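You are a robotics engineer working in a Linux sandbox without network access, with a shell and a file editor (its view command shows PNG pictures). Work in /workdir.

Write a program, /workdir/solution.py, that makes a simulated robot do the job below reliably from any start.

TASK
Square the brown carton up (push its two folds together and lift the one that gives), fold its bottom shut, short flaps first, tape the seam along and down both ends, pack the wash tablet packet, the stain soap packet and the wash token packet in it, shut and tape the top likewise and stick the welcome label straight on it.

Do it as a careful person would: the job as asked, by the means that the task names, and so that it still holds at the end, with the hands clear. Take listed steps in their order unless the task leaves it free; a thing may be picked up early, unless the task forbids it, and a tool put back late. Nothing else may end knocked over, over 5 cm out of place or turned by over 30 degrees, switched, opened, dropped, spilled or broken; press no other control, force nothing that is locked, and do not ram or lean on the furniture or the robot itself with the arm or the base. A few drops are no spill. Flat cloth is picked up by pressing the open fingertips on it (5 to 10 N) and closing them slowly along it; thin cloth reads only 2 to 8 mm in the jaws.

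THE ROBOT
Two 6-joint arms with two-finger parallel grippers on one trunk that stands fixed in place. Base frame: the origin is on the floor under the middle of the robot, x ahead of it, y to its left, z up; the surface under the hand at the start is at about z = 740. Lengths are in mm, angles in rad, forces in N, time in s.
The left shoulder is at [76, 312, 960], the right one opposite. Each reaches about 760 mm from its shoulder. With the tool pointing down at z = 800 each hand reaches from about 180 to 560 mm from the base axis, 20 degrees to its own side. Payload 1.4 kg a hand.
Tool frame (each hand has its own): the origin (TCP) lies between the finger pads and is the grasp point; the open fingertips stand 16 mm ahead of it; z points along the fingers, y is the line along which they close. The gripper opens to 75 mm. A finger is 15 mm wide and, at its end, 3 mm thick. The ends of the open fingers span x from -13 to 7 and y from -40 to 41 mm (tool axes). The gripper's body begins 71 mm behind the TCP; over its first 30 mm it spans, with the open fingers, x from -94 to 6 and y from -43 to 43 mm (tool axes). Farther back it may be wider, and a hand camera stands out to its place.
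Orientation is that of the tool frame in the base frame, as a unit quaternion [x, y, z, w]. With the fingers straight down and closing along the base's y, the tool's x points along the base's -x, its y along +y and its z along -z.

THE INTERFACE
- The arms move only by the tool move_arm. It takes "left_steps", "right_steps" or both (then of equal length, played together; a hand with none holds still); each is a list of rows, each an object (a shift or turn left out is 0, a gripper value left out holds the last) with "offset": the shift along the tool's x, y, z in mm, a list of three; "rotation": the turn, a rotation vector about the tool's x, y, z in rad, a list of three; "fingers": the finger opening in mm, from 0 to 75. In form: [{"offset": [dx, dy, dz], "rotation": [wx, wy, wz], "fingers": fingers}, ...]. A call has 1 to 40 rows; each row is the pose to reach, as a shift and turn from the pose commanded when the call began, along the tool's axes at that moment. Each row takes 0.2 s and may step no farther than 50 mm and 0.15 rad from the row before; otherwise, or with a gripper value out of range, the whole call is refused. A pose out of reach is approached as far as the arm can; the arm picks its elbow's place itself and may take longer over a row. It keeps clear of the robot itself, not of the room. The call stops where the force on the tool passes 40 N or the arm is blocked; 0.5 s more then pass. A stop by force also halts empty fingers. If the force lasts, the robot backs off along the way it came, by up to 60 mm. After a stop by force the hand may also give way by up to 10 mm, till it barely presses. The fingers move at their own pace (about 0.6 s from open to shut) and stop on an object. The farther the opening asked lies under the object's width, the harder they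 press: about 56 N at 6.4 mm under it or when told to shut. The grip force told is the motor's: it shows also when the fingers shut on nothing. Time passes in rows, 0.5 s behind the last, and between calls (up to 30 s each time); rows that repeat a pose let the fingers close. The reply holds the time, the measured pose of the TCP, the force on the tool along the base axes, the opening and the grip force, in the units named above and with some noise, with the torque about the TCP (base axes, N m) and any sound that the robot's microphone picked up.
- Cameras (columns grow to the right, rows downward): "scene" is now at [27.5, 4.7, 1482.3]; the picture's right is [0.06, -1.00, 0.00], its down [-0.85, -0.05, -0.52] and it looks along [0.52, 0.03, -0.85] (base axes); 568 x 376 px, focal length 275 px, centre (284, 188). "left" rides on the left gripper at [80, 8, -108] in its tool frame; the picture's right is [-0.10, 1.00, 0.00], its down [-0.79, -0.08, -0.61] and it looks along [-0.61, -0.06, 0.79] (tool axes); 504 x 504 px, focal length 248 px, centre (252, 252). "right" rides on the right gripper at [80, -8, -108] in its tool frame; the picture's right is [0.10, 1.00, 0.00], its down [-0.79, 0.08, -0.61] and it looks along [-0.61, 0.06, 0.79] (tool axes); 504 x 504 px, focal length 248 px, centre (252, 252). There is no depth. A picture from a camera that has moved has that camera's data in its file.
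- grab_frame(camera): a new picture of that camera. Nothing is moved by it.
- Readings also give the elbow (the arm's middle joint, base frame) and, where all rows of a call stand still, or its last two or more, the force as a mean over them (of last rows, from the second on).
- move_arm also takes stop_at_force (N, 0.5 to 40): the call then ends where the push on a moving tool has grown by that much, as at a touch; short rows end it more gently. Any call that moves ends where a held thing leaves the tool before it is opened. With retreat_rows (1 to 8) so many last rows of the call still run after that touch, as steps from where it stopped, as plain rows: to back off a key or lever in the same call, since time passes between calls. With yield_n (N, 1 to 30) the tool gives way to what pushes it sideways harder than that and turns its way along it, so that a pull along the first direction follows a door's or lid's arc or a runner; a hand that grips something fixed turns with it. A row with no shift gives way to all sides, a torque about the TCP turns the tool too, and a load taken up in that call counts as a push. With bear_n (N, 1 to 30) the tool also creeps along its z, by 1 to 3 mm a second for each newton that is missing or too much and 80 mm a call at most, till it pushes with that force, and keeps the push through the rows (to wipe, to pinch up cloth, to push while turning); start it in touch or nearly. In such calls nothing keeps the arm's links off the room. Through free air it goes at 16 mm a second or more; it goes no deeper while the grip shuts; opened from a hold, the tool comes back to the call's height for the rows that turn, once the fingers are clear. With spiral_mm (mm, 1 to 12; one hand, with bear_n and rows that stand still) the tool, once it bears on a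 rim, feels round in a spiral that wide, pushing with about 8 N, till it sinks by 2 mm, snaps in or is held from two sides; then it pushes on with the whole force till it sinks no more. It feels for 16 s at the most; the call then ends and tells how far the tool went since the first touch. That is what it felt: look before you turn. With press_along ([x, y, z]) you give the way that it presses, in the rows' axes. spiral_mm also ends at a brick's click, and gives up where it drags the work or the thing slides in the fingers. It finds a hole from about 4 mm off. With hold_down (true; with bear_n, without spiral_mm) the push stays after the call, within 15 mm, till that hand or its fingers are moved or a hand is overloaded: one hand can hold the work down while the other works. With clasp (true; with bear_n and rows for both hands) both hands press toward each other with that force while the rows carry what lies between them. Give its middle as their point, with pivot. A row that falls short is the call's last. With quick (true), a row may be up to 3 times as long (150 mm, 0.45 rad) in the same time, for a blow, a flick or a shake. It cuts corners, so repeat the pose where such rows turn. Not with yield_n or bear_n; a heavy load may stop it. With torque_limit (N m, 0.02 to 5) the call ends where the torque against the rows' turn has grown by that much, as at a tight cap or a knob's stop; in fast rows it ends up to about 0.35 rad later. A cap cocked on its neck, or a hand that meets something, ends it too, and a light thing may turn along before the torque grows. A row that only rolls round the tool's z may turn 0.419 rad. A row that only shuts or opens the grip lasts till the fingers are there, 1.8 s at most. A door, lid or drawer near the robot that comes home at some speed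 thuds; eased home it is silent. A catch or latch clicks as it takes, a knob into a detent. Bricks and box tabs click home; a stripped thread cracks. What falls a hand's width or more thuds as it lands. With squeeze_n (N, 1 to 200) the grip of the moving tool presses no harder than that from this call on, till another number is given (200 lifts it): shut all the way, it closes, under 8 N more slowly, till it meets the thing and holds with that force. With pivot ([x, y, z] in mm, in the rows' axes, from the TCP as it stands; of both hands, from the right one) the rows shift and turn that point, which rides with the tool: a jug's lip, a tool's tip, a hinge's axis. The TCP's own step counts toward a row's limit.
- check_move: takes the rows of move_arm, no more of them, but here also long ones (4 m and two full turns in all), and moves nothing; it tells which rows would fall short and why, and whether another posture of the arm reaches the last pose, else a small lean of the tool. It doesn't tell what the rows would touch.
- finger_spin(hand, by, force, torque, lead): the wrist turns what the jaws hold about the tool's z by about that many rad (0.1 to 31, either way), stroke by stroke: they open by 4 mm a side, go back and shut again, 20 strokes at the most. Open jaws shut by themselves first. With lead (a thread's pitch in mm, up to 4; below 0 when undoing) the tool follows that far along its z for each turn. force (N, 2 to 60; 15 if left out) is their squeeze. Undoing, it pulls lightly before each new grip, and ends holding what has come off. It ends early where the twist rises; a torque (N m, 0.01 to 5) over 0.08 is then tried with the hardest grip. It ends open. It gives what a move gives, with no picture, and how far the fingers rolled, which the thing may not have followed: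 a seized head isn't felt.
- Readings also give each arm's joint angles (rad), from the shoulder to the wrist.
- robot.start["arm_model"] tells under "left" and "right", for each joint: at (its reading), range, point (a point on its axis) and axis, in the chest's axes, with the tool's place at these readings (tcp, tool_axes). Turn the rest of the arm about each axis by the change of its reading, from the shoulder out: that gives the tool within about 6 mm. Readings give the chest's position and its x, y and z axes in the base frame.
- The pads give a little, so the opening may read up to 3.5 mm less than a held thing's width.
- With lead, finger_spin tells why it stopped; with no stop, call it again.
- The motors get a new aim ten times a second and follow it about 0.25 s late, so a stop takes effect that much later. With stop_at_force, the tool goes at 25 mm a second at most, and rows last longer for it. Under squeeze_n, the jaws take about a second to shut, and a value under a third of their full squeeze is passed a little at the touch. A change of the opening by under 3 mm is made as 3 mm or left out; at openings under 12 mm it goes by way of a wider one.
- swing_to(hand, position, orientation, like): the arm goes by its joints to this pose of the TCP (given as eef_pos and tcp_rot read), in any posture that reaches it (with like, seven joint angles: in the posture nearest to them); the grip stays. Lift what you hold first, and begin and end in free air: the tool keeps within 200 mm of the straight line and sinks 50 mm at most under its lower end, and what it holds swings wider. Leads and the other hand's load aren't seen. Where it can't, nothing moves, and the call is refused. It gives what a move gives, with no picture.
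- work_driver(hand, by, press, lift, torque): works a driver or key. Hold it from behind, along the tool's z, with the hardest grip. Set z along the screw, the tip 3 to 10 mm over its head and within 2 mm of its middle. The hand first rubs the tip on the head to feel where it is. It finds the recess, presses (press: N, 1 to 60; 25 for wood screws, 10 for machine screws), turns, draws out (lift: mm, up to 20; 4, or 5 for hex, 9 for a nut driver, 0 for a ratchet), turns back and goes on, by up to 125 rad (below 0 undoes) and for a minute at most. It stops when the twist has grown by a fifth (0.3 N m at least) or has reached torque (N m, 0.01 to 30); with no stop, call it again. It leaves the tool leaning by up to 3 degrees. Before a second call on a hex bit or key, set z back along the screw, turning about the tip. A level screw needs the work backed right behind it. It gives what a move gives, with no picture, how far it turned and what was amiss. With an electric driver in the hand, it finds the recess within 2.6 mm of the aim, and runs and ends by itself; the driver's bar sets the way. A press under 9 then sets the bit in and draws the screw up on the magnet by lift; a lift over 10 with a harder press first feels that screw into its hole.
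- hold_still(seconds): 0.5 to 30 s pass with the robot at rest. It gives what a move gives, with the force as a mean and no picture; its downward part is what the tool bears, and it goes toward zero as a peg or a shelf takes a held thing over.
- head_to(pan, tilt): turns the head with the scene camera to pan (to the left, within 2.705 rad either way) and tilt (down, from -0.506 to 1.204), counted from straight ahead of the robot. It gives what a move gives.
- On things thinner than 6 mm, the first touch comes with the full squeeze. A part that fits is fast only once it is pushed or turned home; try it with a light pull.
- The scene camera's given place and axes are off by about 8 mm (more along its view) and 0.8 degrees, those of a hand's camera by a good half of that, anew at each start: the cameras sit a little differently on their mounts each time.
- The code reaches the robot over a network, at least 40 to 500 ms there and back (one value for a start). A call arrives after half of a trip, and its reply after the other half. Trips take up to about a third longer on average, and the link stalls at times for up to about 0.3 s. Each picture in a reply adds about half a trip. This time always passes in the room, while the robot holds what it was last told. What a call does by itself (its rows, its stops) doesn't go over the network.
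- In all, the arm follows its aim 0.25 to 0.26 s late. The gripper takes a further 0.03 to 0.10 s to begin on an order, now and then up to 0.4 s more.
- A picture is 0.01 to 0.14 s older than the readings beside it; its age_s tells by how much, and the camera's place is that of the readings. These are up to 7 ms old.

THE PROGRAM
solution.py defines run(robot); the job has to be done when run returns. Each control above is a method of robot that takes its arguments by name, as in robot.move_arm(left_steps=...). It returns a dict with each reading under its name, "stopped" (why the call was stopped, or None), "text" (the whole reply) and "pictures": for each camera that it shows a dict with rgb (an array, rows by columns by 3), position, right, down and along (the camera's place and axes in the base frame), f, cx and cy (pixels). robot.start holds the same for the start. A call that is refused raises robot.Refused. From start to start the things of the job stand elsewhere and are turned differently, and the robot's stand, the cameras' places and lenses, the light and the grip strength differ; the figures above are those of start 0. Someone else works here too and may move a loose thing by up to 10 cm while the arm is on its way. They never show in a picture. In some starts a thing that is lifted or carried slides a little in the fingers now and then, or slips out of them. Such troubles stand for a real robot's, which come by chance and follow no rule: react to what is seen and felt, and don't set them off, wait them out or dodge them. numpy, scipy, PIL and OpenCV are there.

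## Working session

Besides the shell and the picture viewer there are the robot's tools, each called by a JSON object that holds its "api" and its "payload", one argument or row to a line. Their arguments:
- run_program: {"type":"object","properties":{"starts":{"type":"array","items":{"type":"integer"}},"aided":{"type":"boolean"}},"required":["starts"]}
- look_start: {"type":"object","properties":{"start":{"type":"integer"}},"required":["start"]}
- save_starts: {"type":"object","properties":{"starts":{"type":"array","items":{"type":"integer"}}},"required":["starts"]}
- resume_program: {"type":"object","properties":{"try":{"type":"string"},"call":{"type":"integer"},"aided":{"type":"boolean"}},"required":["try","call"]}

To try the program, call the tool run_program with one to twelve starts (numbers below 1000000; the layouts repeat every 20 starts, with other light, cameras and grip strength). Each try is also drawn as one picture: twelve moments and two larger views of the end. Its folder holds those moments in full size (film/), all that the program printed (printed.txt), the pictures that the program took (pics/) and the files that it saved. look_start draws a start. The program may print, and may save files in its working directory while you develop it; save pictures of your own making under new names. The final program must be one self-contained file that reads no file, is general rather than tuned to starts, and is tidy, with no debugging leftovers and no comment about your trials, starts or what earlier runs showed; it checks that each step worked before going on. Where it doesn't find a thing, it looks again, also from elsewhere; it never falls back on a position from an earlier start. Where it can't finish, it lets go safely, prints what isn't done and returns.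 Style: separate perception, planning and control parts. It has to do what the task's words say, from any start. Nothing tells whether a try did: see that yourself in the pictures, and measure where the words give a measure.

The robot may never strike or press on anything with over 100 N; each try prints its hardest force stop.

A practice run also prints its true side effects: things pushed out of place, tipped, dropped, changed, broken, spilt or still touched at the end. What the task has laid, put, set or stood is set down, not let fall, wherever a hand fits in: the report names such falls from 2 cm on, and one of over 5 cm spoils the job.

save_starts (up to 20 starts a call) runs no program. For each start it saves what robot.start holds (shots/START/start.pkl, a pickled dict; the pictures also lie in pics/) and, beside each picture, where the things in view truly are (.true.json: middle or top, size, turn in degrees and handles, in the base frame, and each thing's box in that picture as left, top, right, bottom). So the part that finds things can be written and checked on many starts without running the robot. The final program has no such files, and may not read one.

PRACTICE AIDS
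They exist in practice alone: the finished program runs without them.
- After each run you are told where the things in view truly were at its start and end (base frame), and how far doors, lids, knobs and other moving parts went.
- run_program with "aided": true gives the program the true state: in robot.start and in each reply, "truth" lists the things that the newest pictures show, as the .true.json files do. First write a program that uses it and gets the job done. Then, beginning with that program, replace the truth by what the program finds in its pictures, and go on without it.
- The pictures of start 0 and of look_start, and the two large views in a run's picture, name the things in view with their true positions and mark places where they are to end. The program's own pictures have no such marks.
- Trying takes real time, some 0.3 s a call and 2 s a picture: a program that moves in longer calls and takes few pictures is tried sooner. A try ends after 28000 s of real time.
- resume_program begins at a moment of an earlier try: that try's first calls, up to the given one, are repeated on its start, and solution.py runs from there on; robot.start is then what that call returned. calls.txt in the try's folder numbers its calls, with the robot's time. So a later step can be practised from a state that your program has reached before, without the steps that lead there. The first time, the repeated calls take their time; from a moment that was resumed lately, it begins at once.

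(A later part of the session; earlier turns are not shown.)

```bash
cd /workdir; cat src/h_*.py src/i_*.py
```

```text
# ======================================================================================================================
# Planning
# ======================================================================================================================


HOPELESS = -1.8        # moves are marked from 1 (easy) down; at this mark one is not tried


class Scene:
    """Where the table and the things are, as last seen."""

    def __init__(self):
        self.table, self.poses = None, {}
        self.unseen = [Block(shift(600, 0, 780), (800, 1400, 80)), Block(shift(800, 100, 870), (460, 700, 280))] + self.sides(-480, 460)

    @staticmethod
    def sides(right, left):
        """Nothing is known of the room beside the table, so the arms keep out of it."""
        return [Block(shift(0, y, 1000), (700, 200, 2000), "room") for y in (right - 190, left + 190)]

    def blocks(self, without=()):
        """All that the arms must keep off, but for some things or the table."""
        things = [b for thing, pose in self.poses.items() if thing not in without for b in thing.blocks(pose)]
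        return things + self.unseen + [b.grown(8) for b in ROBOT_BLOCKS] + ([] if "table" in without else [TABLE_BLOCK])

    def outlines(self, without=()):
        return [b for thing, pose in self.poses.items() if thing not in without for b in thing.outline(pose)]


def clearance(balls, blocks, other=None):
    """Least distance from each set of balls to the blocks and to the other balls."""
    least = np.full(balls.shape[:-2], 200.0)
    low, high = balls[..., :3].reshape(-1, 3).min(0) - 100, balls[..., :3].reshape(-1, 3).max(0) + 100
    for block in blocks:
        corners = block.corners()
        if (corners.max(0) > low).all() and (corners.min(0) < high).all():
            least = np.minimum(least, (block.distance(balls[..., :3]) - balls[..., 3]).min(-1))
    if other is not None:
        least = np.minimum(least, ball_gap(balls, other))
    return least


def ball_gap(a, b):
    p, q = a[..., :3], b[..., :3]
    d2 = (p ** 2).sum(-1)[..., :, None] + (q ** 2).sum(-1)[..., None, :] - 2 * p @ np.swapaxes(q, -1, -2)
    return (np.sqrt(np.maximum(d2, 0)) - a[..., :, None, 3] - b[..., None, :, 3]).min((-1, -2))


def orientations(axis, cone, step=10 * DEG, rolls=24):
    """Tool orientations whose z lies within a cone round an axis, and the angle of each from that axis."""
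    base = frame(np.zeros(3), axis, EX if abs(unit(axis)[0]) < 0.9 else EY)
    found, tilts = [], []
    for tilt in np.arange(0, cone + 1e-6, step):
        for way in np.linspace(0, 2 * np.pi, max(1, int(2 * np.pi * np.sin(tilt) / step)), endpoint=False):
            found.append(base @ turn((np.cos(way), np.sin(way), 0), tilt) @ turn(EZ, np.arange(rolls) * 2 * np.pi / rolls))
            tilts += [tilt] * rolls
    return np.concatenate(found), np.array(tilts)


class Move:
    """The paths (ways x poses, in the frame of the work) by which a hand can do its part in a step, each with a cost."""

    def __init__(self, arm, paths, cost=0.0, opening=0.0, load=NOTHING, room=15.0):
        self.arm, self.paths, self.room = arm, np.reshape(paths, (-1,) + np.shape(paths)[-3:]), room
        self.cost = np.broadcast_to(cost, np.shape(paths)[:-3]).ravel()
        self.hand = arm.hand_balls(opening, load)
        self.stout = np.r_[arm.hand_balls(opening, NOTHING)[:, 3] > 0, np.zeros(len(load), bool)]    # all but fingers and load

    def within(self, T):
        """The same move, for a frame in which its own frame is T."""
        move = copy.copy(self)
        move.paths = T @ self.paths
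        return move

    def balls(self, path):
        return self.arm.balls(self.arm.joints(path), self.hand).reshape(-1, 4)

    def clear_of(self, blocks, least=3.0):
        """Drop the ways on which the hand, but for its fingertips, meets blocks that go with the work."""
        body = self.hand[(self.hand[:, 2] < -10) & (self.hand[:, 2] > -200)]
        keep = clearance(carry_balls(self.paths, body), blocks).min(1) > least
        self.paths, self.cost = self.paths[keep], self.cost[keep]
        return self

    def ease(self, work):
        """Postures for a place of the work (or for many), and a mark up to 1 for each way by its reach and cost."""
        q = self.arm.joints(work[..., None, None, :, :] @ self.paths)
        margin = np.where(np.abs(np.diff(q, axis=-2)).max((-1, -2), initial=0) > 1.6, -1, joint_margin(q).min(-1))
        return q, np.minimum(margin / 0.3, 1) - self.cost - 3 * (margin < 0.02)

    def best(self, work, blocks, other=None, beat=-np.inf):
        """Mark and number of the best way, with clearance taken into account; ways that can't beat a mark are skipped."""
        q, bound = self.ease(work)
        order, found = np.argsort(-bound), (-np.inf, 0)
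        for i in range(0, len(order), 8):
            batch = order[i:i + 8]
            if max(found[0], beat) >= bound[batch[0]]:
                break
            balls = self.arm.balls(q[batch], self.hand)
            stout = np.r_[self.stout, np.ones(balls.shape[-2] - len(self.stout), bool)]
            gap = np.minimum(clearance(balls, blocks, other), (balls[..., 2] - balls[..., 3])[..., stout].min(-1) - TABLE + 4).min(1)
            found = max(found, *zip(bound[batch] + crowding(gap, self.room), batch))
        return found

    def path(self, work, blocks, other=None):
        mark, way = self.best(work, blocks, other, HOPELESS)
        if mark <= HOPELESS:
            raise Trouble("the %s hand has no posture for the step" % self.arm.name)
        return work @ self.paths[way]


def crowding(gap, room):
    """What a mark loses by too small a clearance."""
    return -1.5 * np.clip(1 - gap / room, 0, 3) ** 2 - 2 * (gap < 0)


def best_station(stations, cost, moves, blocks):
    """Of many places for the work, the one where the hardest of some moves is easiest. Returns its mark and number."""
    bound = -np.asarray(cost, float) + 1
    for move in moves:
        hopeful = np.flatnonzero(bound > HOPELESS)
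        for some in np.array_split(hopeful, 1 + len(hopeful) * move.paths[..., 0, 0].size // 100000) if len(hopeful) else []:
            bound[some] = np.minimum(bound[some], move.ease(stations[some])[1].max(-1) - cost[some])
    found = (HOPELESS, 0)
    for i in np.argsort(-bound):
        mark = bound[i]
        for move in moves:
            if mark > found[0] + 0.01:
                mark = min(mark, move.best(stations[i], blocks, None, found[0] + cost[i])[0] - cost[i])
        found = max(found, (mark, i)) if mark > found[0] + 0.01 else found
    return found


def route(arm, start, goal, hand, blocks, other, room=22.0):
    """Postures from start to goal between which straight joint moves keep clear."""
    ends = arm.balls(np.array([start, goal]), hand)
    end_gaps = clearance(ends, blocks, other)
    least_bend = min(FOREARM_BEND + 0.55, start[2], goal[2]) - 0.01

    def free(a, b):
        q = np.linspace(a, b, int(np.abs(b - a).max() / 0.035) + 2)
        balls = arm.balls(q, hand)
        away = np.linalg.norm(balls[:, None, :, :3] - ends[..., :3], axis=-1).max(-1)
        need = np.minimum(room, (np.minimum(end_gaps, room) - 3 + 0.12 * away).min(1))
        return (clearance(balls, blocks, other) >= need).all() and (q[:, 2] > least_bend).all()

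    def shortened(way):
        kept, i = [way[0]], 0
        while i < len(way) - 1:
            i = next(j for j in range(len(way) - 1, i, -1) if j == i + 1 or free(way[i], way[j]))
            kept.append(way[i])
        return kept

    def escapes(q):
        T = arm.pose(q)
        tries = [shift(0, 0, up) @ T @ shift(0, 0, -back) for up, back in
                 ((60, 0), (0, 50), (60, 50), (130, 0), (130, 70), (220, 60), (0, 120))]
        return [e for e in arm.joints(np.array(tries)) if joint_margin(e) > 0.02 and free(q, e)]

    if free(start, goal):
        return [start, goal]
    trees = [[[q]] + [[q, e] for e in escapes(q)] for q in (start, goal)]
    for a, b in sorted(itertools.product(*trees), key=lambda ab: np.abs(np.diff(ab[0] + ab[1][::-1], axis=0)).sum()):
        if free(a[-1], b[-1]):
            return shortened(a + b[::-1])
    rng = np.random.default_rng(0)
    for n in range(500):
        grow, meet = trees[n % 2], trees[1 - n % 2]
        aim = np.clip(start + (goal - start) * rng.random() + rng.normal(size=6) * (0.25 + n / 800) - [0, 0.15, 0.1, 0, 0, 0],
                      JOINT_LOW + 0.1, JOINT_HIGH - 0.1)
        near = min(grow, key=lambda way: np.linalg.norm(way[-1] - aim))
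        aim = near[-1] + (aim - near[-1]) * min(1, 0.6 / np.linalg.norm(aim - near[-1]))
        if free(near[-1], aim):
            grow.append(near + [aim])
            far = min(meet, key=lambda way: np.linalg.norm(way[-1] - aim))
            if free(aim, far[-1]):
                way = grow[-1] + far[::-1]
                return shortened(way[::-1] if n % 2 else way)
    raise Trouble("the %s arm finds no free way" % arm.name)


def slide_route(thing, start, goal, blocks, table, room=12.0):
    """Poses along which a thing slides over the table from start to goal, bent round what is in the way."""
    half = np.linspace(0, 1, 7)
    bends = np.array([shift(dx, dy, 0) @ blend(start, goal, u) for u in (0.5, 0, 1)
                      for dx in (0, -40, 40, -90, 90) for dy in (0, -40, 40, -100, 100, -180, 180)])
    routes = np.array([np.r_[blend(start, bend, half), blend(bend, goal, half[1:])] for bend in bends])
    gaps = clearance(carry_balls(routes, thing.balls()), blocks)
    lack = np.maximum(np.minimum(room, gaps[:, [0, -1]].min(1, keepdims=True)) - gaps, 0).max(1)
    lack += np.maximum(min(40, inside(table, place(start))) - inside(table, place(routes)), 0).max(1)
    steps, turns = gap_between(routes[:, :-1], routes[:, 1:])
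    return routes[np.argmin(np.hypot(steps, 100 * turns).sum(1) + 40 * lack)]


def rest_pose(arm):
    """Where a hand waits: beside the work and out of the scene camera's way."""
    return arm.pose(np.array([-0.35, -0.15, 1.55, 1.0, np.pi / 2, -0.1]) - arm.zero)


def watch_pose(arm):
    """Where a hand's camera sees the work from the side."""
    return arm.pose(np.array([-0.5, -0.1, 1.8, 1.15, 0.7, 0.2]) - arm.zero)


def view_axis(arm):
    """The middle of that part of a hand's picture which the fingers leave free, as a frame in the tool frame."""
    return arm.camera @ turn(EX, 22 * DEG)


def survey_postures(arm, scene, count=10):
    """Postures that differ as much as they can while the hand's camera looks at the table's middle."""
    q = np.random.default_rng(1).uniform([-0.3, -0.6, 0.9, -1.0, 0.6, -1.8], [1.3, 1.0, 2.4, 1.35, 2.55, 1.8], (6000, 6))
    eyes = arm.pose(q) @ view_axis(arm)
    sight = np.array([500, 50 * arm.side, TABLE]) - place(eyes)
    far = np.linalg.norm(sight, axis=1)
    q = q[(np.sum(sight * eyes[:, :3, 2], 1) > 0.93 * far) & (far > 230) & (far < 480) & (-sight[:, 2] > 0.45 * far)]
    q = q[clearance(arm.balls(q), scene.blocks(), arm.other.balls()) > 65]
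    picked = [q[np.linalg.norm(q - q.mean(0), axis=1).argmin()]]
    while len(picked) < count:
        picked.append(q[np.linalg.norm(q[:, None] - picked, axis=-1).min(1).argmax()])
    return sorted(picked, key=lambda posture: -posture[5] * arm.side)


# ======================================================================================================================
# Planning: the hands' paths in each step
#
# They are given in a frame of the work whose x points away from the robot and whose z points up.
# ======================================================================================================================

PACKING_DEPTH = 17.0
ACROSS = turn(EZ, np.pi / 2)        # that frame, from the frame of a carton whose seam runs from left to right
GROUND = Block(shift(0, 0, -50), (2000, 2000, 100))


def grid(*axes):
    """All combinations of some lists of numbers, as one column (ways x 1) for each list."""
    return [column.reshape(-1, 1) for column in np.meshgrid(*[np.asarray(a, float) for a in axes], indexing="ij")]


def reaching(arm, x, y, z, lean=0.0, pitch=0.0, roll=0.0):
    """Tool poses with the fingertips at x, z and y toward the hand's own side.

    The hand leans out to that side and back toward the robot, and rolls about its fingers; angles are in degrees.
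    """
    return (shift(x, arm.side * np.asarray(y), z) @ turn(EY, -np.asarray(pitch) * DEG) @ turn(EX, -arm.side * np.asarray(lean) * DEG)
            @ DOWN @ turn(EZ, arm.side * np.asarray(roll) * DEG) @ inv(TIP))


def hovering(paths, first=60.0, last=None):
    """Paths that begin, and may end, some way above."""
    ends = [shift(0, 0, last) @ paths[..., -1:, :, :]] if last else []
    return np.concatenate([shift(0, 0, first) @ paths[..., :1, :, :], paths] + ends, -3)


def packet_grips(packet, tilts, leans=(0,), alongs=(0,), depth=22.0):
    """Ways of holding a packet by its long sides, in its own frame, and their costs."""
    tilt, lean, along, flip = (column[:, 0] for column in grid(tilts, leans, alongs, [0, 180]))
    tips = shift(along, 0, packet.size[2] / 2 - depth) @ turn(EY, -tilt * DEG) @ turn(EX, lean * DEG)
    return turn(EZ, flip * DEG) @ tips @ DOWN @ inv(TIP), np.abs(tilt - tilts[0]) / 150 + np.abs(lean) / 40


def gun_grip(slant, backward):
    """The tool in the gun's frame. Only a hand that holds the gun backward can lead it through the stroke."""
    return frame([-50, -16, -6], np.array([np.sin(slant * DEG), 0, -np.cos(slant * DEG)]), EX if backward else -EX)


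def carrying_move(arm, thing, route):
    """Take a packet or the gun and carry it just above the table along a route."""
    if thing is GUN:
        slants = np.array([15, 0, 30, 45, -15])
        grips, cost = np.array([gun_grip(slant, False) for slant in slants]), np.abs(slants - 10) / 150
    else:
        grips, cost = packet_grips(thing, [0, -15, 15, -30, 30, -45, 45], [0, -10, 10])
    return Move(arm, hovering(route @ grips[:, None], 60, 60), cost, thing.opening, room=10)


def picking_move(arm, packet):
    """Take a packet from straight above, high up, so that the fingers will find room beside the others in the carton."""
    grips, cost = packet_grips(packet, [0], depth=PACKING_DEPTH)
    return Move(arm, hovering(grips[:, None], 70), cost, packet.opening, room=10)


def packing_move(arm, packet):
    """Lower a packet into the carton, whose seam runs from left to right.

    The hand fits only in the middle, and the short flaps will sweep the ends. So the first packet is pushed to the near
    wall afterwards, the second goes beyond it with the hand leaning, and the small one goes on the second.
    """
    x, under, pitch = {TABLETS: (0, 0, 0), SOAP: (27, 0, 15), TOKENS: (22, SOAP.size[2], 9)}[packet]
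    low = FLOOR + under + packet.size[2] - PACKING_DEPTH + packet.width / 2 * np.sin(pitch * DEG)
    early = grid([0, 10, 20])[0] * [1, 0.3, 0, 0]
    z = np.array([LONG_HINGE + FLAP + 32, LONG_HINGE + 10, low + 30, low])
    paths = reaching(arm, x * np.array([0.7, 0.7, 0.9, 1]), 0, z, early, pitch + early / 2, 90)
    return Move(arm, paths, early[:, 0] / 100, packet.width + 9).within(ACROSS)


def stowing_move(arm):
    """Push the first packet, with shut fingers, from the middle of the carton to its near wall."""
    x, z, pitch = np.array([[0, 50, 0], [48, 50, 15], [48, 17, 15], [-14, 17, 4], [0, 22, 4]]).T
    return Move(arm, reaching(arm, x, 0, FLOOR + z, 0, pitch, 90)[None]).within(ACROSS)


def dragging_move(arm, packet, route):
    """Press on a packet that is too far to grip and draw it along a route."""
    ahead = unit(place(route[-1]) - place(route[0]))
    hands, tilts = orientations(-EZ, 70 * DEG)
    spots = shift(place(route) + 0.2 * packet.size[1] * ahead + packet.size[2] / 2 * EZ)
    return Move(arm, hovering(spots @ hands[:, None] @ inv(TIP), 40, 40), tilts / 2, room=8)


def flat_sliding_moves(arms, route):
    """Both hands press on the flat carton, far apart, and slide it along a route; one pair of moves for each pair of spots."""
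    pairs, middle = [], inv(route[len(route) // 2])
    for spot, back in itertools.product([(150, 0), (140, 85), (140, -85), (0, 100), (70, 100), (-70, 100)], (0, 50)):
        spots = np.array([spot + (0,), np.negative(spot + (0,))]) - back * middle[:3, 0] + [0, 0, 10]
        spots = spots[np.argsort(-spots @ middle[:3, 1])]
        if (np.abs(spots[:, :2]) < [165, 108]).all() and (spots[0] - spots[1]) @ middle[:3, 1] > 150:
            pitch, lean = grid([10, 25, 40], [0, 15, 30])
            pairs.append([Move(arm, hovering(shift(carry(route, spot)) @ reaching(arm, 0, 0, 0, lean, pitch), 50, 50),
                               (pitch + lean)[:, 0] / 200 + (170 - np.linalg.norm(spots[0] - spots[1]) / 2) / 100)
                          for arm, spot in zip(arms, spots)])
    return pairs


SQUARING_ANGLES = np.array([0, 15, 30, 45, 60, 75, 90, 105, 120, 134])


def squaring_moves(arms):
    """The hands come down beside the flat carton; then the left one bars one fold, the right one takes the other round."""
    a, half = SQUARING_ANGLES * DEG, (LONG + SHORT) / 2
    pitch, x = grid([0, 10, 20], [0, -20])
    lean, cost = np.interp(np.r_[0, a], [45 * DEG, 105 * DEG], [40, 55]), (pitch / 100 - x / 200)[:, 0]
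    barring = np.r_[half + 16, half + 2 + 0 * a], 0 * lean
    rising = np.r_[half + 16, half - SHORT + (SHORT + 2) * np.cos(a) + 3 * np.sin(a)], np.r_[0, 2 + (SHORT - 2) * np.sin(a)]
    return [Move(arm, hovering(reaching(arm, x, y, z, lean, pitch)), cost).within(ACROSS) for arm, (y, z) in zip(arms, (barring, rising))]


def clasp_moves(arms, carton, start, goal, spin):
    """Hold the carton between both hands, by the walls that face left and right, and take it from start to goal.

    On the way it spins about the line between the hands, its near side going up. Also returns its balls on the way.
    """
    quarter = turn(EZ, -np.round(yaw_of(start) / (np.pi / 2)) * np.pi / 2)
    half = (LONG if abs(quarter[0, 1]) > 0.5 else SHORT) / 2 + BOARD
    height = carton.middle()[2, 3] - (22 if carton.stance == "on flaps" and spin else 0)
    u = np.r_[0, np.linspace(0, 1, 3 + int(abs(spin) / 0.4)), 1]
    balls = carry_balls(turn(EY, spin * u) @ shift(0, 0, -height) @ inv(quarter), carton.balls())
    lift = -balls[..., 2].min(1)
    lift[1:-1] = np.minimum(lift[1:-1] + 55, lift.max() + 28) if spin else lift[1:-1] + 6
    axes = blend(start, goal, u) @ quarter @ shift(0, 0, lift)
    order = np.r_[0, 0, np.arange(len(u)), -1, -1]
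    apart, above = np.r_[36, 26, 0 * u, 26, 36], np.r_[45, np.zeros(len(u) + 2), 45]
    moves = []
    for arm in arms:
        tilts = [11, 5, 17] if spin else [50, 35, 65]
        first, tilt, toward = grid(np.arange(-180, 180, 15) if spin else [-30, 0, 30], tilts, [-30, 0, 30, 60, 90] if spin else [0, 15, 30])
        slant = turn(EY, -toward * DEG) @ turn(EX, arm.side * tilt * DEG) @ turn(EY, toward * DEG)
        hands = slant @ turn(EY, first * DEG + spin * u[order]) @ turn(EX, -arm.side * np.pi / 2) @ DOWN @ inv(TIP)
        paths = axes[order] @ shift(0, arm.side * (half + apart), above) @ hands
        moves.append(Move(arm, paths, np.abs(tilt[:, 0] - tilts[0]) / 60, room=10))
    return moves, np.concatenate([carry_balls(T, b) for T, b in zip(axes, balls)])


def short_flap_moves(arms):
    """One open finger of each hand pushes a short flap in and down; then the jaws can press it against its wall."""
    inset, z = np.array([[-55, 75], [-50, 56], [-22, 54], [0, 46], [13, 26], [18, 0], [18, -28]]).T
    pitch, = grid([0, 6])
    return [Move(arm, reaching(arm, -42 + pitch / 2, LONG / 2 - inset, SHORT_HINGE + z, 0, pitch), pitch[:, 0] / 20, 60).within(ACROSS)
            for arm in arms]


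def flap_carrying_move(arm, carton, route):
    """Hold an upright long flap by its edge and take the carton along a route."""
    side, x, tilt, roll = (column[:, 0] for column in grid([-1, 1], [0, -30, 30], np.arange(-50, 51, 10), [0, 180]))
    grips = shift(x, side * (SHORT + BOARD) / 2, LONG_HINGE + FLAP - 10) @ turn(EY, tilt * DEG) @ DOWN @ turn(EZ, roll * DEG)
    paths = hovering(route @ carton.middle() @ grips[:, None], 55, 55)
    return Move(arm, paths, 0.5 * (1 - np.cos(tilt * DEG)) + np.abs(x) / 300, 40)


def long_flap_moves(arm):
    """With the seam pointing away from the robot: one hand bends its long flap deep in, the other backs the far wall."""
    y, z, lean = np.array([[60, 55, 5], [40, 52, 5], [-8, 52, 5], [-27, 48, 8], [-42, 37, 14], [-51, 20, 18], [-53, 0, 20]]).T
    half = (SHORT + BOARD) / 2
    pitch, more = grid([5, 15, 25], [0, 8])
    push = Move(arm, reaching(arm, 0, half + y, LONG_HINGE + z, lean + more, pitch, 90), (np.abs(pitch - 15) + more)[:, 0] / 100)
    pitch, lean = grid([0, 10, 20, 30], [50, 40])
    back = reaching(arm.other, 0, half + 3 + np.array([28, 0]), LONG_HINGE - 12, lean, pitch)
    return [push, Move(arm.other, back, (np.abs(pitch - 10) + 50 - lean)[:, 0] / 100)]


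# The lane of the tape has its origin on the middle of the seam and its x along the stroke, toward the robot.
LANE = shift(0, 0, LONG_HINGE + 2) @ turn(EZ, np.pi)
END = LONG / 2 + BOARD + ROLLER_RADIUS      # the roller's middle when it lies on an end wall
STROKE = np.array([[-END - 30, -30, 95], [-END, -55, 95], [-END, 0, 90], [-110, 14, 80], [-50, 14, 62], [50, 14, 46], [112, 14, 40],
                   [END + 9, -16, 38], [END, -48, 38], [END, -48, 54], [END + 30, 0, 54]])      # along, up, slope of the handle


def wielding_move(arm):
    """Take the gun in the grip for taping."""
    return Move(arm, hovering(gun_grip(0, True)[None, None], 70), 0.0, GUN.opening, room=10)


def gun_in_lane(along, up, slope, across=0.0):
    """The gun with its roller at a place of the lane and its handle rising ahead at a slope (degrees)."""
    upright = frame(np.zeros(3), EY, -EX)
    return shift(along, across, up) @ turn(EY, -np.asarray(slope) * DEG) @ upright @ shift(-ROLLER)


def taping_moves(arms):
    """The left hand astride the seam and then beside it, and the right hand's stroke."""
    top, (left, right) = LANE[2, 3], arms
    pitch, = grid([45, 38, 52])
    astride = Move(left, reaching(left, -55, 0, top + np.array([75, 0]), 0, pitch), np.abs(pitch[:, 0] - 45) / 100, 60)
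    pitch, lean = grid([0, 15, 30], [40, 50])
    beside = Move(left, reaching(left, 0, 60, top + np.array([30, 0]), lean, pitch), (np.abs(pitch - 15) + lean - 40)[:, 0] / 200)
    grip = gun_grip(0, True)
    stroke = Move(right, LANE @ gun_in_lane(*STROKE.T)[None] @ grip, 0.0, 22, carry_balls(inv(grip), GUN.hull()))
    return [stroke, astride, beside]


def crosswise_moves(arms, stance):
    """All that is done while the seam runs from left to right."""
    return short_flap_moves(arms) + [packing_move(arms[0], packet) for packet in PACKETS if stance == "on bottom"]


def closing_moves(arms):
    return taping_moves(arms) + long_flap_moves(arms[0]) + long_flap_moves(arms[1])
```

```bash
cd /workdir; cat src/j_*.py src/m_*.py src/p_*.py
```

```text
class Stations:
    """The places on the table where the steps are best done, chosen by reach and by the room between the other things."""

    def __init__(self, scene, arms, carton):
        self.table, self.arms = scene.table, arms
        self.fixed = scene.blocks(PACKETS + [carton, "table"])
        self.taken = []                 # balls of the carton and the hands in the planned steps
        self.lengthwise, self.crosswise = {}, {}
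        for stance in ("on flaps", "on bottom"):
            box = Carton(stance, 90)
            moves = closing_moves(arms)
            self.lengthwise[stance] = self.choose(box, np.arange(-52, 1, 7.5), [m.within(box.middle()) for m in moves], flat_pose(380, 30, 0, -0.4))
            moves = crosswise_moves(arms, stance)
            self.crosswise[stance] = self.choose(box, [-90, -80, -100], [m.within(box.middle()) for m in moves],
                                                 moved_to(inv(ACROSS), place(self.lengthwise[stance])))
        beside = moved_to(inv(ACROSS), place(self.crosswise["on flaps"]) - (SHORT / 2) * EY)
        self.flat = self.choose(carton, [-90, -80, -100, -70, -110], squaring_moves(arms), beside, overhang=35)
        tube, shut = Carton("lying", 85), Carton("on flaps", 90, 90)
        moves, swept = clasp_moves(arms, tube, inv(ACROSS), inv(ACROSS), np.pi / 2)
        self.tipping = self.choose(tube, [-90, -80, -100], [m.within(ACROSS) for m in moves], self.flat @ shift(-SHORT / 2, 0, 0), 25)
        self.taken.append(carry_balls(self.tipping @ ACROSS, swept))
        moves, swept = clasp_moves(arms, shut, HERE, HERE, np.pi)
        self.flipping = self.choose(shut, [0, -10, 10], moves, moved_to(HERE, place(self.lengthwise["on flaps"])))
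        self.taken.append(carry_balls(self.flipping, swept))
        route = slide_route(carton, scene.poses[carton], self.flat, self.fixed, self.table)
        self.taken = np.concatenate(self.taken + [carry_balls(route, carton.balls()).reshape(-1, 4)])

    def choose(self, thing, yaws, moves, near, overhang=8):
        x, y, yaw = (column[:, 0] for column in grid(np.arange(290, 500, 12), np.arange(-120, 200, 15), yaws))
        spots = flat_pose(x, y, thing.level, yaw * DEG)
        balls = thing.balls()
        corners = np.array(list(itertools.product(*np.c_[balls.min(0), balls.max(0)][:3])))
        spots = spots[inside(self.table, carry(spots, corners)).min(1) > -overhang]
        hull = Block(shift(corners.mean(0)), np.ptp(corners, axis=0)).balls(40)
        cost = (-crowding(clearance(carry_balls(spots, hull), self.fixed), 30) + np.abs(wrap(yaw_of(spots) - yaw_of(near))) / 3
                + np.linalg.norm((place(spots) - place(near))[:, :2], axis=1) / 800)
        mark, best = best_station(spots, cost, moves, self.fixed)
        if mark <= HOPELESS:
            raise Trouble("there is no place on the table for one of the steps")
        self.taken += [carry_balls(spots[best], hull)] + [move.balls(move.path(spots[best], self.fixed)) for move in moves]
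        return spots[best]


def regrip_spot(arm, scene, taken):
    """Where to lay the gun, turned round, so that the hand can take it in the grip for taping."""
    now = scene.poses[GUN]
    x, y, yaw = (column[:, 0] for column in grid(np.arange(220, 520, 25), np.arange(-600, -200, 25), np.arange(-165, 166, 15)))
    spots = flat_pose(x, y, GUN.level, yaw_of(now) + yaw * DEG)
    spots = spots[(inside(scene.table, carry(spots, GUN.hull()[:, :3])).min(1) > 15) & (wielding_move(arm).ease(spots)[1][:, 0] > 0)]
    others, taken = scene.blocks([GUN, "table"] + [thing for thing in scene.poses if isinstance(thing, Carton)]), taken[taken[:, 2] - taken[:, 3] < TABLE + 70]
    gaps = np.array([min(clearance(carry_balls(spot, GUN.hull()), others, taken),
                         10 + clearance(carry_balls(blend(now, spot, [0.25, 0.5, 0.75]), GUN.hull()), others).min()) for spot in spots])
    distance, angle = gap_between(now, spots)
    mark, best = best_station(spots, -crowding(gaps, 35) + distance / 700 + angle / 8, [wielding_move(arm), carrying_move(arm, GUN, HERE[None])], others)
    if mark <= HOPELESS:
        raise Trouble("there is no place to turn the tape gun round")
    return spots[best]


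def parking_spot(arm, packet, scene, taken):
    """The nearest place where a packet is out of the way and easy to take from above; None if it lies at such a place."""
    now = scene.poses[packet]
    x, y, yaw = (column[:, 0] for column in grid(np.arange(200, 560, 20), np.arange(140, 600, 20), np.arange(-75, 91, 15)))
    spots = flat_pose(x, y, packet.level, yaw_of(now) + yaw * DEG)
    spots = np.r_[now[None], spots[inside(scene.table, place(spots)) > 65]]
    hull, others = Block(np.eye(4), packet.size).balls(50), scene.blocks([packet, "table"])
    taken = taken[taken[:, 2] - taken[:, 3] < TABLE + 90]
    gaps = np.concatenate([clearance(carry_balls(some, hull), others, taken) for some in np.array_split(spots, 1 + len(spots) // 50)])
    distance, angle = gap_between(now, spots)
    cost = -crowding(gaps, 35) + 0.45 * (distance > 0) + distance / 700 + angle / 5
    grips, grip_cost = packet_grips(packet, [0])
    mark, best = best_station(spots, cost, [Move(arm, hovering(grips[:, None], 110), grip_cost, packet.opening, room=12)], others)
    if mark <= HOPELESS:
        raise Trouble("there is no place for the %s" % packet.name)
    return spots[best] if best else None


# ======================================================================================================================
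# Control
# ======================================================================================================================


def in_rows(paths, step, spin):
    """Cut paths of equal length into rows no longer than a step and a spin."""
    gaps = [gap_between(path[:-1], path[1:]) for path in paths.values()]
    time = np.r_[0, np.cumsum(np.max([np.maximum(d / step, a / spin) for d, a in gaps], 0) + 1e-6)]
    long = np.flatnonzero(np.diff(time) > 1)
    corners = np.unique(np.r_[0, long, long + 1, len(time) - 1])
    ticks = np.concatenate([np.linspace(time[a], time[b], int(np.ceil(time[b] - time[a])) + 1)[1:]
                            for a, b in zip(corners, corners[1:])])
    at = np.interp(ticks, time, np.arange(len(time)))
    leg = np.minimum(at.astype(int), len(time) - 2)
    return {arm: blend(path[leg], path[leg + 1], at - leg) for arm, path in paths.items()}


class Control:
    """Moves the two arms and takes pictures. Poses are true ones; the robot is told them in its own terms."""

    def __init__(self, robot, scene):
        self.robot, self.scene = robot, scene
        self.left, self.right = self.arms = Arm("left"), Arm("right")
        self.left.other, self.right.other = self.right, self.left
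        self.nominal = {arm: Arm(arm.name) for arm in self.arms}    # the arms as the robot believes them to be
        self.scene_camera = None                                    # its true pose, once that is known
        self.unsure = set(self.arms)                                # arms whose command is known only roughly
        self.halted, self.sounds = None, []
        self.note(robot.start)
        self.told = {arm: self.read_joints(arm) for arm in self.arms}       # the postures last commanded
        for arm, nominal in self.nominal.items():
            arm.camera = nominal.camera = inv(nominal.pose(self.told[arm])) @ told_pose(robot.start["pictures"][arm.name])

    def note(self, reply):
        self.reply = reply
        self.sounds += [str(value) for key, value in reply.items() if "heard" in key or "sound" in key]
        for arm in self.arms:
            arm.q, arm.width = self.read_joints(arm), reply[arm.name + "_width"]

    def read_joints(self, arm):
        T = shift(self.reply[arm.name + "_eef_pos"])
        T[:3, :3] = Rotation.from_quat(self.reply[arm.name + "_tcp_rot"]).as_matrix()
        return self.nominal[arm].joints(T)

    def meant(self, arm):
        """The posture that the last command should give in free air."""
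        return self.told[arm] - arm.sag(self.told[arm])

    def aim(self, arm):
        return arm.pose(self.meant(arm))

    def view(self, arm=None):
        """A new picture of a hand's camera, or of the scene camera."""
        name = arm.name if arm else "scene"
        picture = self.robot.grab_frame(camera=name)["pictures"][name]
        pose = told_pose(picture) if self.scene_camera is None else self.scene_camera
        if arm:
            arm.q = self.nominal[arm].joints(told_pose(picture) @ inv(self.nominal[arm].camera))
            pose = arm.pose() @ arm.camera
        return View(picture, pose, np.concatenate([a.hiding() for a in self.arms]))

    def play(self, rows, fingers=None, **options):
        """Send rows of poses ({arm: poses}, of equal length). Returns how many were done before any halt.

        `fingers` gives for an arm an opening, or a first and a last one.
        """
        postures = {arm: arm.joints(poses) for arm, poses in rows.items()}
        postures = {arm: within_limits(q + arm.sag(q)) for arm, q in postures.items()}
        count = len(next(iter(rows.values())))
        for first in range(0, count, 40):
            steps = {}
            for arm, q in postures.items():
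                relative = inv(self.nominal[arm].pose(self.told[arm])) @ self.nominal[arm].pose(q[first:first + 40])
                steps[arm.name + "_steps"] = [dict(offset=p.tolist(), rotation=w.tolist())
                                              for p, w in zip(place(relative), rotvec(relative))]
                if fingers and arm in fingers:
                    ramp = np.linspace(*np.broadcast_to(fingers[arm], 2), count + 1)[1 + first:]
                    for row, opening in zip(steps[arm.name + "_steps"], ramp):
                        row["fingers"] = float(opening)
            strain = {arm: self.told[arm] - arm.q for arm in rows}
            try:
                self.note(self.robot.move_arm(**steps, **options))
            except self.robot.Refused as refusal:
                raise Trouble("a move was refused: %s" % refusal) from None
            self.halted = self.reply["stopped"] or next(("%s: %s" % item for item in self.reply.items() if "out of reach" in item[0]), None)
            if self.reply["stopped"]:
                self.told.update({arm: arm.q for arm in rows})
            elif self.halted:
                self.told.update({arm: arm.q + strain[arm] for arm in rows})
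                self.unsure |= set(rows)
            if self.halted:
                return first + int(re.findall(r"row (\d+)", self.halted + " row 1")[0]) - 1
            self.told.update({arm: q[first:first + 40][-1] for arm, q in postures.items()})
        return count

    def follow(self, paths, step=20.0, spin=0.1, fingers=None, **options):
        """Go straight from pose to pose ({arm: pose or poses}), the hands in step with each other."""
        for _ in range(8):
            rows = in_rows({arm: np.r_[self.aim(arm)[None], np.reshape(path, (-1, 4, 4))] for arm, path in paths.items()}, step, spin)
            done = self.play(rows, fingers, **options)
            if not self.halted or "stop_at_force" in options:
                return
            if "left the tool" not in self.halted or any(arm.holding for arm in paths):
                break
            paths = {arm: poses[done:] for arm, poses in rows.items()}      # empty fingers that brush card can seem to lose it
            fingers = fingers and {arm: np.ravel(opening)[-1] for arm, opening in fingers.items()}
        raise Trouble("a move ended early: " + self.halted)

    def grip(self, arms, opening, **options):
        self.play({arm: self.aim(arm)[None] for arm in arms}, dict.fromkeys(arms, opening), **options)

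    def lift(self, arms, by=50.0):
        """Stop pressing and go straight up."""
        self.follow({arm: shift(0, 0, np.array([6, by])) @ arm.pose() for arm in arms}, 12)

    def restate(self, arm):
        """Tell a hand in free air its pose outright, if a call that fell short has left its command in doubt."""
        if arm in self.unsure:
            q = within_limits(self.told[arm], 0.05)
            self.told[arm], T = q, self.nominal[arm].pose(q)
            self.note(self.robot.swing_to(hand=arm.name, position=place(T).tolist(), like=np.insert(q, 2, 0).tolist(),
                                          orientation=Rotation.from_matrix(T[:3, :3]).as_quat().tolist()))
            self.unsure.discard(arm)

    def travel(self, arm, goal, opening=None, without=(), step=40.0):
        """Bring a hand to a pose through free air, round whatever is in the way."""
        q = arm.joints(goal)
        if joint_margin(q) < -0.02:
            raise Trouble("a place is out of the %s hand's reach" % arm.name)
        hand = arm.hand_balls() if opening is None else np.r_[arm.hand_balls(max(opening, arm.width)), finger_balls(min(opening, arm.width))]
        for room in (22, 35, 50):
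            self.restate(arm)
            way = route(arm, arm.q, q, hand, self.scene.blocks(without), arm.other.balls(), room)
            postures = [np.linspace(a, b, int(np.abs(b - a).max() / 0.05) + 2)[1:] for a, b in zip(way, way[1:])]
            try:
                return self.follow({arm: arm.pose(np.concatenate(postures))}, step, 0.13 * step / 40, None if opening is None else {arm: opening})
            except Trouble:
                if room == 50 or "out of reach" not in (self.halted or ""):
                    raise

    def corrected(self, arm, goal, gain=1.0):
        """The command that should bring a hand to a pose under the load that it bears now."""
        return arm.pose(within_limits(self.meant(arm) + gain * (arm.joints(goal) - arm.q)))

    def lag(self, arm):
        return np.linalg.norm(place(self.aim(arm) @ TIP) - arm.tip())

    def settle(self, goals, within=1.5):
        """Take up the sag and friction of the joints, so that the hands reach the given poses."""
        for _ in range(3):
            if all(np.linalg.norm(place(T @ TIP) - arm.tip()) < within for arm, T in goals.items()):
                break
            self.follow({arm: self.corrected(arm, T) for arm, T in goals.items()})

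    def trace(self, paths, hold=None, stride=12.0, limit=75.0, point=place(TIP)):
        """Make the hands keep to their paths against a load, each step starting from where they have truly got.

        Hands in `hold` are kept at a pose meanwhile. Returns the way that is left when the load stops them.
        """
        dense = {arm: np.concatenate([blend(a, b, np.linspace(0, 1, 20)) for a, b in zip(path, path[1:])])
                 for arm, path in paths.items()}
        spots = {arm: carry(path, point) for arm, path in dense.items()}
        way = np.r_[0, np.cumsum(np.max([np.linalg.norm(np.diff(p, axis=0), axis=1) for p in spots.values()], 0))]
        done = 0.0
        for _ in range(int(way[-1] / stride) * 2 + 8):
            window = np.flatnonzero((way >= done - stride) & (way <= done + 3 * stride))
            done = min(way[window[np.linalg.norm(p[window] - carry(arm.pose(), point), axis=1).argmin()]]
                       for arm, p in spots.items())
            if done > way[-1] - 3 or max(self.lag(arm) for arm in paths) > limit:
                break
            ahead = np.searchsorted(way, min(done + stride, way[-1]) - 1e-6)
            goals = {arm: path[ahead] for arm, path in dense.items()} | (hold or {})
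            self.follow({arm: self.corrected(arm, T) for arm, T in goals.items()}, step=7)
        return way[-1] - done


class Contact:
    """Leads a tool point from pose to pose while it bears on something, and learns what the stiffness model misses."""

    def __init__(self, arm, point=place(TIP)):
        self.arm, self.point = arm, point
        self.trim, self.goal, self.normal = np.zeros(6), None, None

    def at(self):
        return carry(self.arm.pose(), self.point)

    def command(self, goal, force=np.zeros(3)):
        arm, q = self.arm, self.arm.joints(goal)
        self.goal, self.normal = goal, unit(force + 1e-9) * np.any(force)
        return arm.pose(q + arm.strain(q, force, self.point) + self.trim)

    def learn(self, gain=0.6):
        """Trim the next commands by what the last one has missed, except in the direction of the force."""
        along = self.normal * ((self.at() - carry(self.goal, self.point)) @ self.normal)
        self.trim = np.clip(self.trim + gain * (self.arm.joints(shift(along) @ self.goal) - self.arm.q), -0.12, 0.12)


class Eyes:
    """Takes the pictures that perception needs and keeps the scene up to date."""

    def __init__(self, control, carton):
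        self.control, self.scene, self.carton = control, control.scene, carton

    def survey(self):
        """Look at the table from many postures, calibrate the arms and cameras by that, and find all things."""
        control, scene = self.control, self.scene
        self.stand_back(rest_pose, OPEN)
        control.note(control.robot.head_to(pan=0, tilt=1.05))
        overview = control.view()
        hand_views, postures = {arm: [] for arm in control.arms}, {arm: [] for arm in control.arms}
        for arm in control.arms:
            for q in survey_postures(arm, scene):
                control.travel(arm, arm.pose(q))
                hand_views[arm].append(control.view(arm))
                postures[arm].append(arm.q)
            control.travel(arm, rest_pose(arm))
        camera, errors, agreement = calibrate([overview], hand_views, postures)
        if agreement < 0.25:
            raise Trouble("the cameras' pictures do not agree with each other")
        overview.put(overview.pose @ camera)
        for arm in control.arms:
            vars(arm).update(vars(adjusted(arm, errors[arm])))
            for view, q in zip(hand_views[arm], postures[arm]):
                view.put(arm.pose(q) @ arm.camera)
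        views = hand_views[control.left] + hand_views[control.right]
        scene.table = find_table(overview)
        marks = {thing: find([overview], thing, scene.table) for thing in [self.carton] + PACKETS}
        common, camera, _ = level_frame(overview, views, {thing: found[0] for thing, found in marks.items() if found})
        for arm in control.arms:
            arm.base = common @ arm.base
        for view in views:
            view.put(common @ view.pose)
        overview.put(common @ overview.pose @ camera)
        control.scene_camera, scene.table = overview.pose, find_table(overview)
        scene.unseen = scene.sides(scene.table[:, 1].min(), scene.table[:, 1].max())
        for thing in [LEAFLET, LABEL, GUN, self.carton] + PACKETS:
            if not any(self.update(thing, [first] + [v for v in [overview] + views if v is not first]) for first in [overview] + views):
                raise Trouble("the %s is not to be found" % thing.name)

    def stand_back(self, where, opening=None):
        for arm in sorted(self.control.arms, key=lambda arm: -arm.tip()[2]):
            if np.linalg.norm(place(where(arm)) - place(arm.pose())) > 40:
                self.control.travel(arm, where(arm), None if arm.holding else opening)

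    def update(self, thing, views):
        """Fit one thing to the views. False if they do not show it."""
        scene = self.scene
        found = find(views, thing, scene.table, scene.outlines([thing]), scene.poses.get(thing))
        if found:
            scene.poses[thing] = found[0]
            thing.reshape(found[1])
        return bool(found)

    def glance(self, thing, arms):
        """Look for a thing with the scene camera and with some hands, as they stand."""
        return self.update(thing, [self.control.view()] + [self.control.view(arm) for arm in arms])

    def confirm(self, thing, arms):
        """Look again at a thing that has just been handled."""
        if not self.glance(thing, arms):
            self.locate(thing)

    def locate(self, thing):
        """Get the arms out of the way and find a thing; look from other places if that fails."""
        arms = [arm for arm in self.control.arms if not arm.holding]
        for where in (watch_pose, rest_pose) if thing is self.carton else (rest_pose, watch_pose):
            self.stand_back(where)
            if self.glance(thing, arms if where is watch_pose else []):
                return self.scene.poses[thing]
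        for arm in arms:
            for q in survey_postures(arm, self.scene, 3):
                self.control.travel(arm, arm.pose(q))
                if self.glance(thing, [arm]):
                    return self.scene.poses[thing]
            self.control.travel(arm, rest_pose(arm))
        raise Trouble("the %s is not to be found" % thing.name)
```

```bash
cd /workdir; cat src/r_*.py src/s_*.py src/u_*.py src/w_*.py
```

```text
# ======================================================================================================================
# The job
# ======================================================================================================================


class Worker:
    """What all steps share: the scene, the arms, the eyes, and ways of getting hands to a thing."""

    def __init__(self, robot):
        self.scene, self.carton = Scene(), Carton()
        self.control = Control(robot, self.scene)
        self.eyes = Eyes(self.control, self.carton)
        self.left, self.right = self.arms = self.control.arms
        self.stations = self.gun_home = self.gun_rest = None

    def survey(self):
        self.eyes.survey()

    def plan(self):
        self.stations = Stations(self.scene, self.arms, self.carton)

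    def around(self, *things):
        """The blocks to keep off while working on some things."""
        return self.scene.blocks(things + ("table",))

    def ways(self, moves, work, *things):
        return {move.arm: move.path(work, self.around(*things)) for move in moves}

    def mark(self, moves, work, *things):
        return min(move.best(work, self.around(*things), None, HOPELESS)[0] for move in moves)

    def low_route(self, thing, goal):
        """The way of a small thing just over the table, where the carton is no obstacle as long as it is flat."""
        others = self.around(thing, self.carton) if self.carton.flat() else self.around(thing)
        return slide_route(thing, self.scene.poses[thing], goal, others, self.scene.table, 20)

    def go_to_start(self, paths, opening):
        """Bring hands to where their paths begin; a hand that is in the way goes to rest first."""
        control = self.control
        for arm, path in paths.items():
            needed = arm.balls(arm.joints(path if arm.other not in paths else path[:1])).reshape(-1, 4)
            if ball_gap(needed, arm.other.balls()) < 40:
                control.travel(arm.other, rest_pose(arm.other))
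            control.travel(arm, path[0], opening)

    def take(self, arm, thing, pose):
        """Close a hand on a packet or the gun at a tool pose."""
        control = self.control
        control.follow({arm: pose}, 10)
        control.settle({arm: pose})
        control.grip([arm], 0, squeeze_n=thing.squeeze)
        if not -7 < arm.width - thing.width < 5:
            raise Trouble("the %s was missed" % thing.name)
        meant, reached = inv(self.scene.poses.pop(thing)) @ np.array([pose, arm.pose()])
        arm.holding, arm.grip = thing, moved_to(meant, [reached[0, 3], meant[1, 3], reached[2, 3]])     # the jaws centre it

    def set_down(self, arm, goal, opening):
        """Lower what a hand holds from just above a pose until it stands, and let go."""
        control, thing, pose = self.control, arm.holding, goal @ arm.grip
        control.settle({arm: shift(0, 0, 12) @ pose}, 3)
        control.follow({arm: shift(0, 0, -12) @ control.aim(arm)}, 5)
        arm.holding, self.scene.poses[thing] = None, goal
        control.follow({arm: arm.pressing(pose, -EZ)}, 5)
        control.grip([arm], opening)

    def carry_low(self, arm, thing, spot):
        """Take a packet or the gun to a spot, hardly lifting it."""
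        def plan(pose):
            return self.ways([carrying_move(arm, thing, self.low_route(thing, spot))], HERE, thing)

        path = self.approach(thing, plan, thing.opening)[arm]
        self.take(arm, thing, path[1])
        self.control.follow({arm: shift(0, 0, 14) @ np.r_[path[1:-2], [spot @ arm.grip]]}, 15)
        self.set_down(arm, spot, thing.opening)
        self.control.lift([arm], 60)

    def approach(self, thing, plan, opening=0.0):
        """Go to the start of the paths that plan(pose of the thing) gives, and see that the thing is still there."""
        for _ in range(4):
            pose = self.scene.poses[thing]
            paths = plan(pose)
            self.go_to_start(paths, opening)
            if not self.eyes.glance(thing, paths):
                self.eyes.locate(thing)
            elif np.less(gap_between(pose, self.scene.poses[thing]), (10, 0.09)).all():
                return {arm: self.scene.poses[thing] @ inv(pose) @ path for arm, path in paths.items()}
        raise Trouble("the %s does not stay where it is seen" % thing.name)


def part(paths, which):
    return {arm: path[which] for arm, path in paths.items()}


def dragging(arm, path, load):
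    """Commands that press the fingertips down along a path and overcome the friction of what they drag."""
    ahead = unit(np.gradient(place(path @ TIP), axis=0) + 1e-6)
    return np.r_[arm.pressing(path[:1], -load * EZ), arm.pressing(path, load * (0.5 * ahead - EZ))]


class PacketWork(Worker):
    """Moving the packets out of the way, and into the carton."""

    def clear_packets(self):
        for packet in sorted(PACKETS, key=lambda packet: self.scene.poses[packet][0, 3]):
            self.park(packet, self.stations.taken)

    def park(self, packet, taken):
        """See to it that a packet lies where the left hand can take it from above, and off the places that are taken."""
        for _ in range(5):
            spot = parking_spot(self.left, packet, self.scene, taken)
            if spot is None:
                return
            if self.mark([carrying_move(self.left, packet, self.low_route(packet, spot))], HERE, packet) > -1:
                self.carry_low(self.left, packet, spot)
            else:
                self.drag_packet(packet, spot)
            self.eyes.confirm(packet, [self.left])
        raise Trouble("the %s cannot be got out of the way" % packet.name)

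    def pack(self, packet):
        arm, control, carton = self.left, self.control, self.carton
        if self.mark([picking_move(arm, packet)], self.scene.poses[packet], packet) < -0.8:
            self.park(packet, self.stations.taken)
        path = self.approach(packet, lambda pose: self.ways([picking_move(arm, packet)], pose, packet), packet.opening)[arm]
        self.take(arm, packet, path[1])
        control.follow({arm: path[0]}, 12)
        path = self.approach(carton, lambda pose: self.ways([packing_move(arm, packet)], facing_right(pose) @ carton.middle(), carton), None)[arm]
        control.settle({arm: path[0]}, 2.5)
        control.follow({arm: path[1:-1]}, 12)
        self.set_down(arm, path[-1] @ inv(arm.grip), packet.width + 9)
        del self.scene.poses[packet]
        if packet is TABLETS:
            push = self.ways([stowing_move(arm)], facing_right(self.scene.poses[carton]) @ carton.middle(), carton)[arm]
            control.follow({arm: push[0]}, 8)
            control.grip([arm], 0)
            control.follow({arm: push[1:]}, 6)
        control.follow({arm: path[-2::-1]}, 12)
        self.eyes.confirm(carton, [arm])

    def drag_packet(self, packet, spot):
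        arm, control = self.left, self.control

        def plan(pose):
            way = (place(spot) - place(pose))[:2]
            goal = shift(*way * min(1, 130 / np.linalg.norm(way)), 0) @ pose
            return self.ways([dragging_move(arm, packet, self.low_route(packet, goal))], HERE, packet)

        path = self.approach(packet, plan)[arm]
        control.follow({arm: path[1]}, 10)
        control.follow({arm: dragging(arm, path[1:-1], 4)}, 10)
        control.lift([arm])
        self.scene.poses[packet] = shift(place(path[-2]) - place(path[1])) @ self.scene.poses[packet]


class TapeWork(Worker):
    """Handling the tape gun."""

    def fetch_gun(self):
        """Take the gun in the grip for taping; it has to be turned round on the table for that."""
        arm, scene = self.right, self.scene
        self.gun_home = scene.poses[GUN] if self.gun_home is None else self.gun_home
        if self.mark([wielding_move(arm)], scene.poses[GUN], GUN) < -0.5:
            self.carry_low(arm, GUN, regrip_spot(arm, scene, self.stations.taken))
            self.eyes.confirm(GUN, [arm])
        path = self.approach(GUN, lambda pose: self.ways([wielding_move(arm)], pose, GUN), GUN.opening)[arm]
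        self.gun_rest = scene.poses[GUN]
        self.take(arm, GUN, path[1])
        self.control.follow({arm: path[0]}, 10)

    def lay_gun_down(self):
        arm, above = self.right, shift(0, 0, np.array([70, 12])) @ self.gun_rest @ self.right.grip
        self.control.travel(arm, above[0], step=25)
        self.control.follow({arm: above[1]}, 10)
        self.set_down(arm, self.gun_rest, GUN.opening)
        self.control.lift([arm], 70)
        self.eyes.confirm(GUN, [arm])

    def return_gun(self):
        for _ in range(3):
            if np.less(gap_between(self.scene.poses[GUN], self.gun_home), (15, 0.15)).all():
                return
            self.carry_low(self.right, GUN, self.gun_home)
            self.eyes.confirm(GUN, [self.right])
        raise Trouble("the tape gun is not back in its place")

    def hold_flaps_down(self):
        """Press both long flaps flat with the left hand's fingers astride the seam."""
        carton, control, arm = self.carton, self.control, self.left
        astride = taping_moves(self.arms)[1]
        path = self.approach(carton, lambda pose: self.ways([astride], facing_ahead(pose) @ carton.middle(), carton), 70)[arm]
        fingers = Contact(arm)
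        control.follow({arm: shift(0, 0, 35) @ path[1]}, 10)
        control.follow({arm: fingers.command(shift(0, 0, 15) @ path[1], -8 * EZ)}, 6, fingers={arm: (70, 50)})
        for _ in range(3):
            fingers.learn()
            control.follow({arm: fingers.command(path[1], -12 * EZ)}, 6)
        carton.expect(long=(88, 3))
        self.eyes.glance(carton, [arm])

    def tape(self):
        """Lay one strip up the far end, along the seam and down the near end, and cut it."""
        carton, control, (left, right) = self.carton, self.control, self.arms
        work = facing_ahead(self.scene.poses[carton]) @ carton.middle()
        lane = work @ LANE
        roller = Contact(right, carry(inv(right.grip), ROLLER))

        def at():
            return carry(inv(lane), roller.at())

        def roll(along, up, slope, push=(0, 0), feel=10.0, gain=0.6):
            """Lead the roller to a place; where it pushes, it keeps to the surface that it has met."""
            goal, force = np.array([along, 0.0, up]), np.array([push[0], 0.0, push[1]])
            normal = unit(force + 1e-9) * np.any(force)
            goal += normal * np.clip((at() - goal) @ normal, -feel, feel)
            control.follow({right: roller.command(lane @ gun_in_lane(goal[0], goal[2], slope) @ right.grip, lane[:3, :3] @ force)}, 6)
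            roller.learn(gain)
            log('  roll',at(),(along,up,slope,push))

        control.travel(right, lane @ gun_in_lane(-END - 30, -30, 95) @ right.grip, step=25)
        for _ in range(2):
            roll(-END - 20, -45, 95)
        roll(-END, -45, 95, (3, 0), feel=0)
        for up in (-45, -30, -15, 0):
            roll(-END, up, 95 - (up + 45) / 9, (3, 0))
        roll(-END + 3, 18, 90)
        roll(-105, 14, 80, (0, -4), feel=0)
        astride = True
        for along in np.linspace(-88, 112, 12):
            slope = np.interp(along, *STROKE[3:7, [0, 2]].T)
            ahead = right.balls(right.joints(lane @ gun_in_lane(along, 14, slope) @ right.grip))
            if astride and ball_gap(ahead, left.balls()) < 10:
                roll(*last, (0, -9))
                beside = taping_moves(self.arms)[2].path(work, self.around(carton))
                control.lift([left], 30)
                control.follow({left: beside[0]}, 15, fingers={left: 0})
                control.follow({left: left.pressing(beside[1], -12 * EZ)}, 8)
                astride = False
            last = along, 14, slope
            roll(*last, (0, -5))
        roll(END + 3, 5, 39, gain=0.5)
        for _ in range(4):
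            roll(END + 9, -16, 38, gain=0.7)
            if at()[2] < -11:
                break
        roll(END, -14, 38, (-4, 0), feel=0)
        for up in (-24, -36, -48):
            roll(END, up, 38, (-4, 0))
        heard = len(control.sounds)
        for slope in range(44, 75, 6):
            roll(END, -48, slope, (-4, 0))
            if any("snap" in sound for sound in control.sounds[heard:]):
                break
        roll(END + 33, -40, 55)
        roll(END + 38, 10, 55)
        control.lift([left], 50)


class Job(PacketWork, CartonWork, TapeWork):
    pass
```

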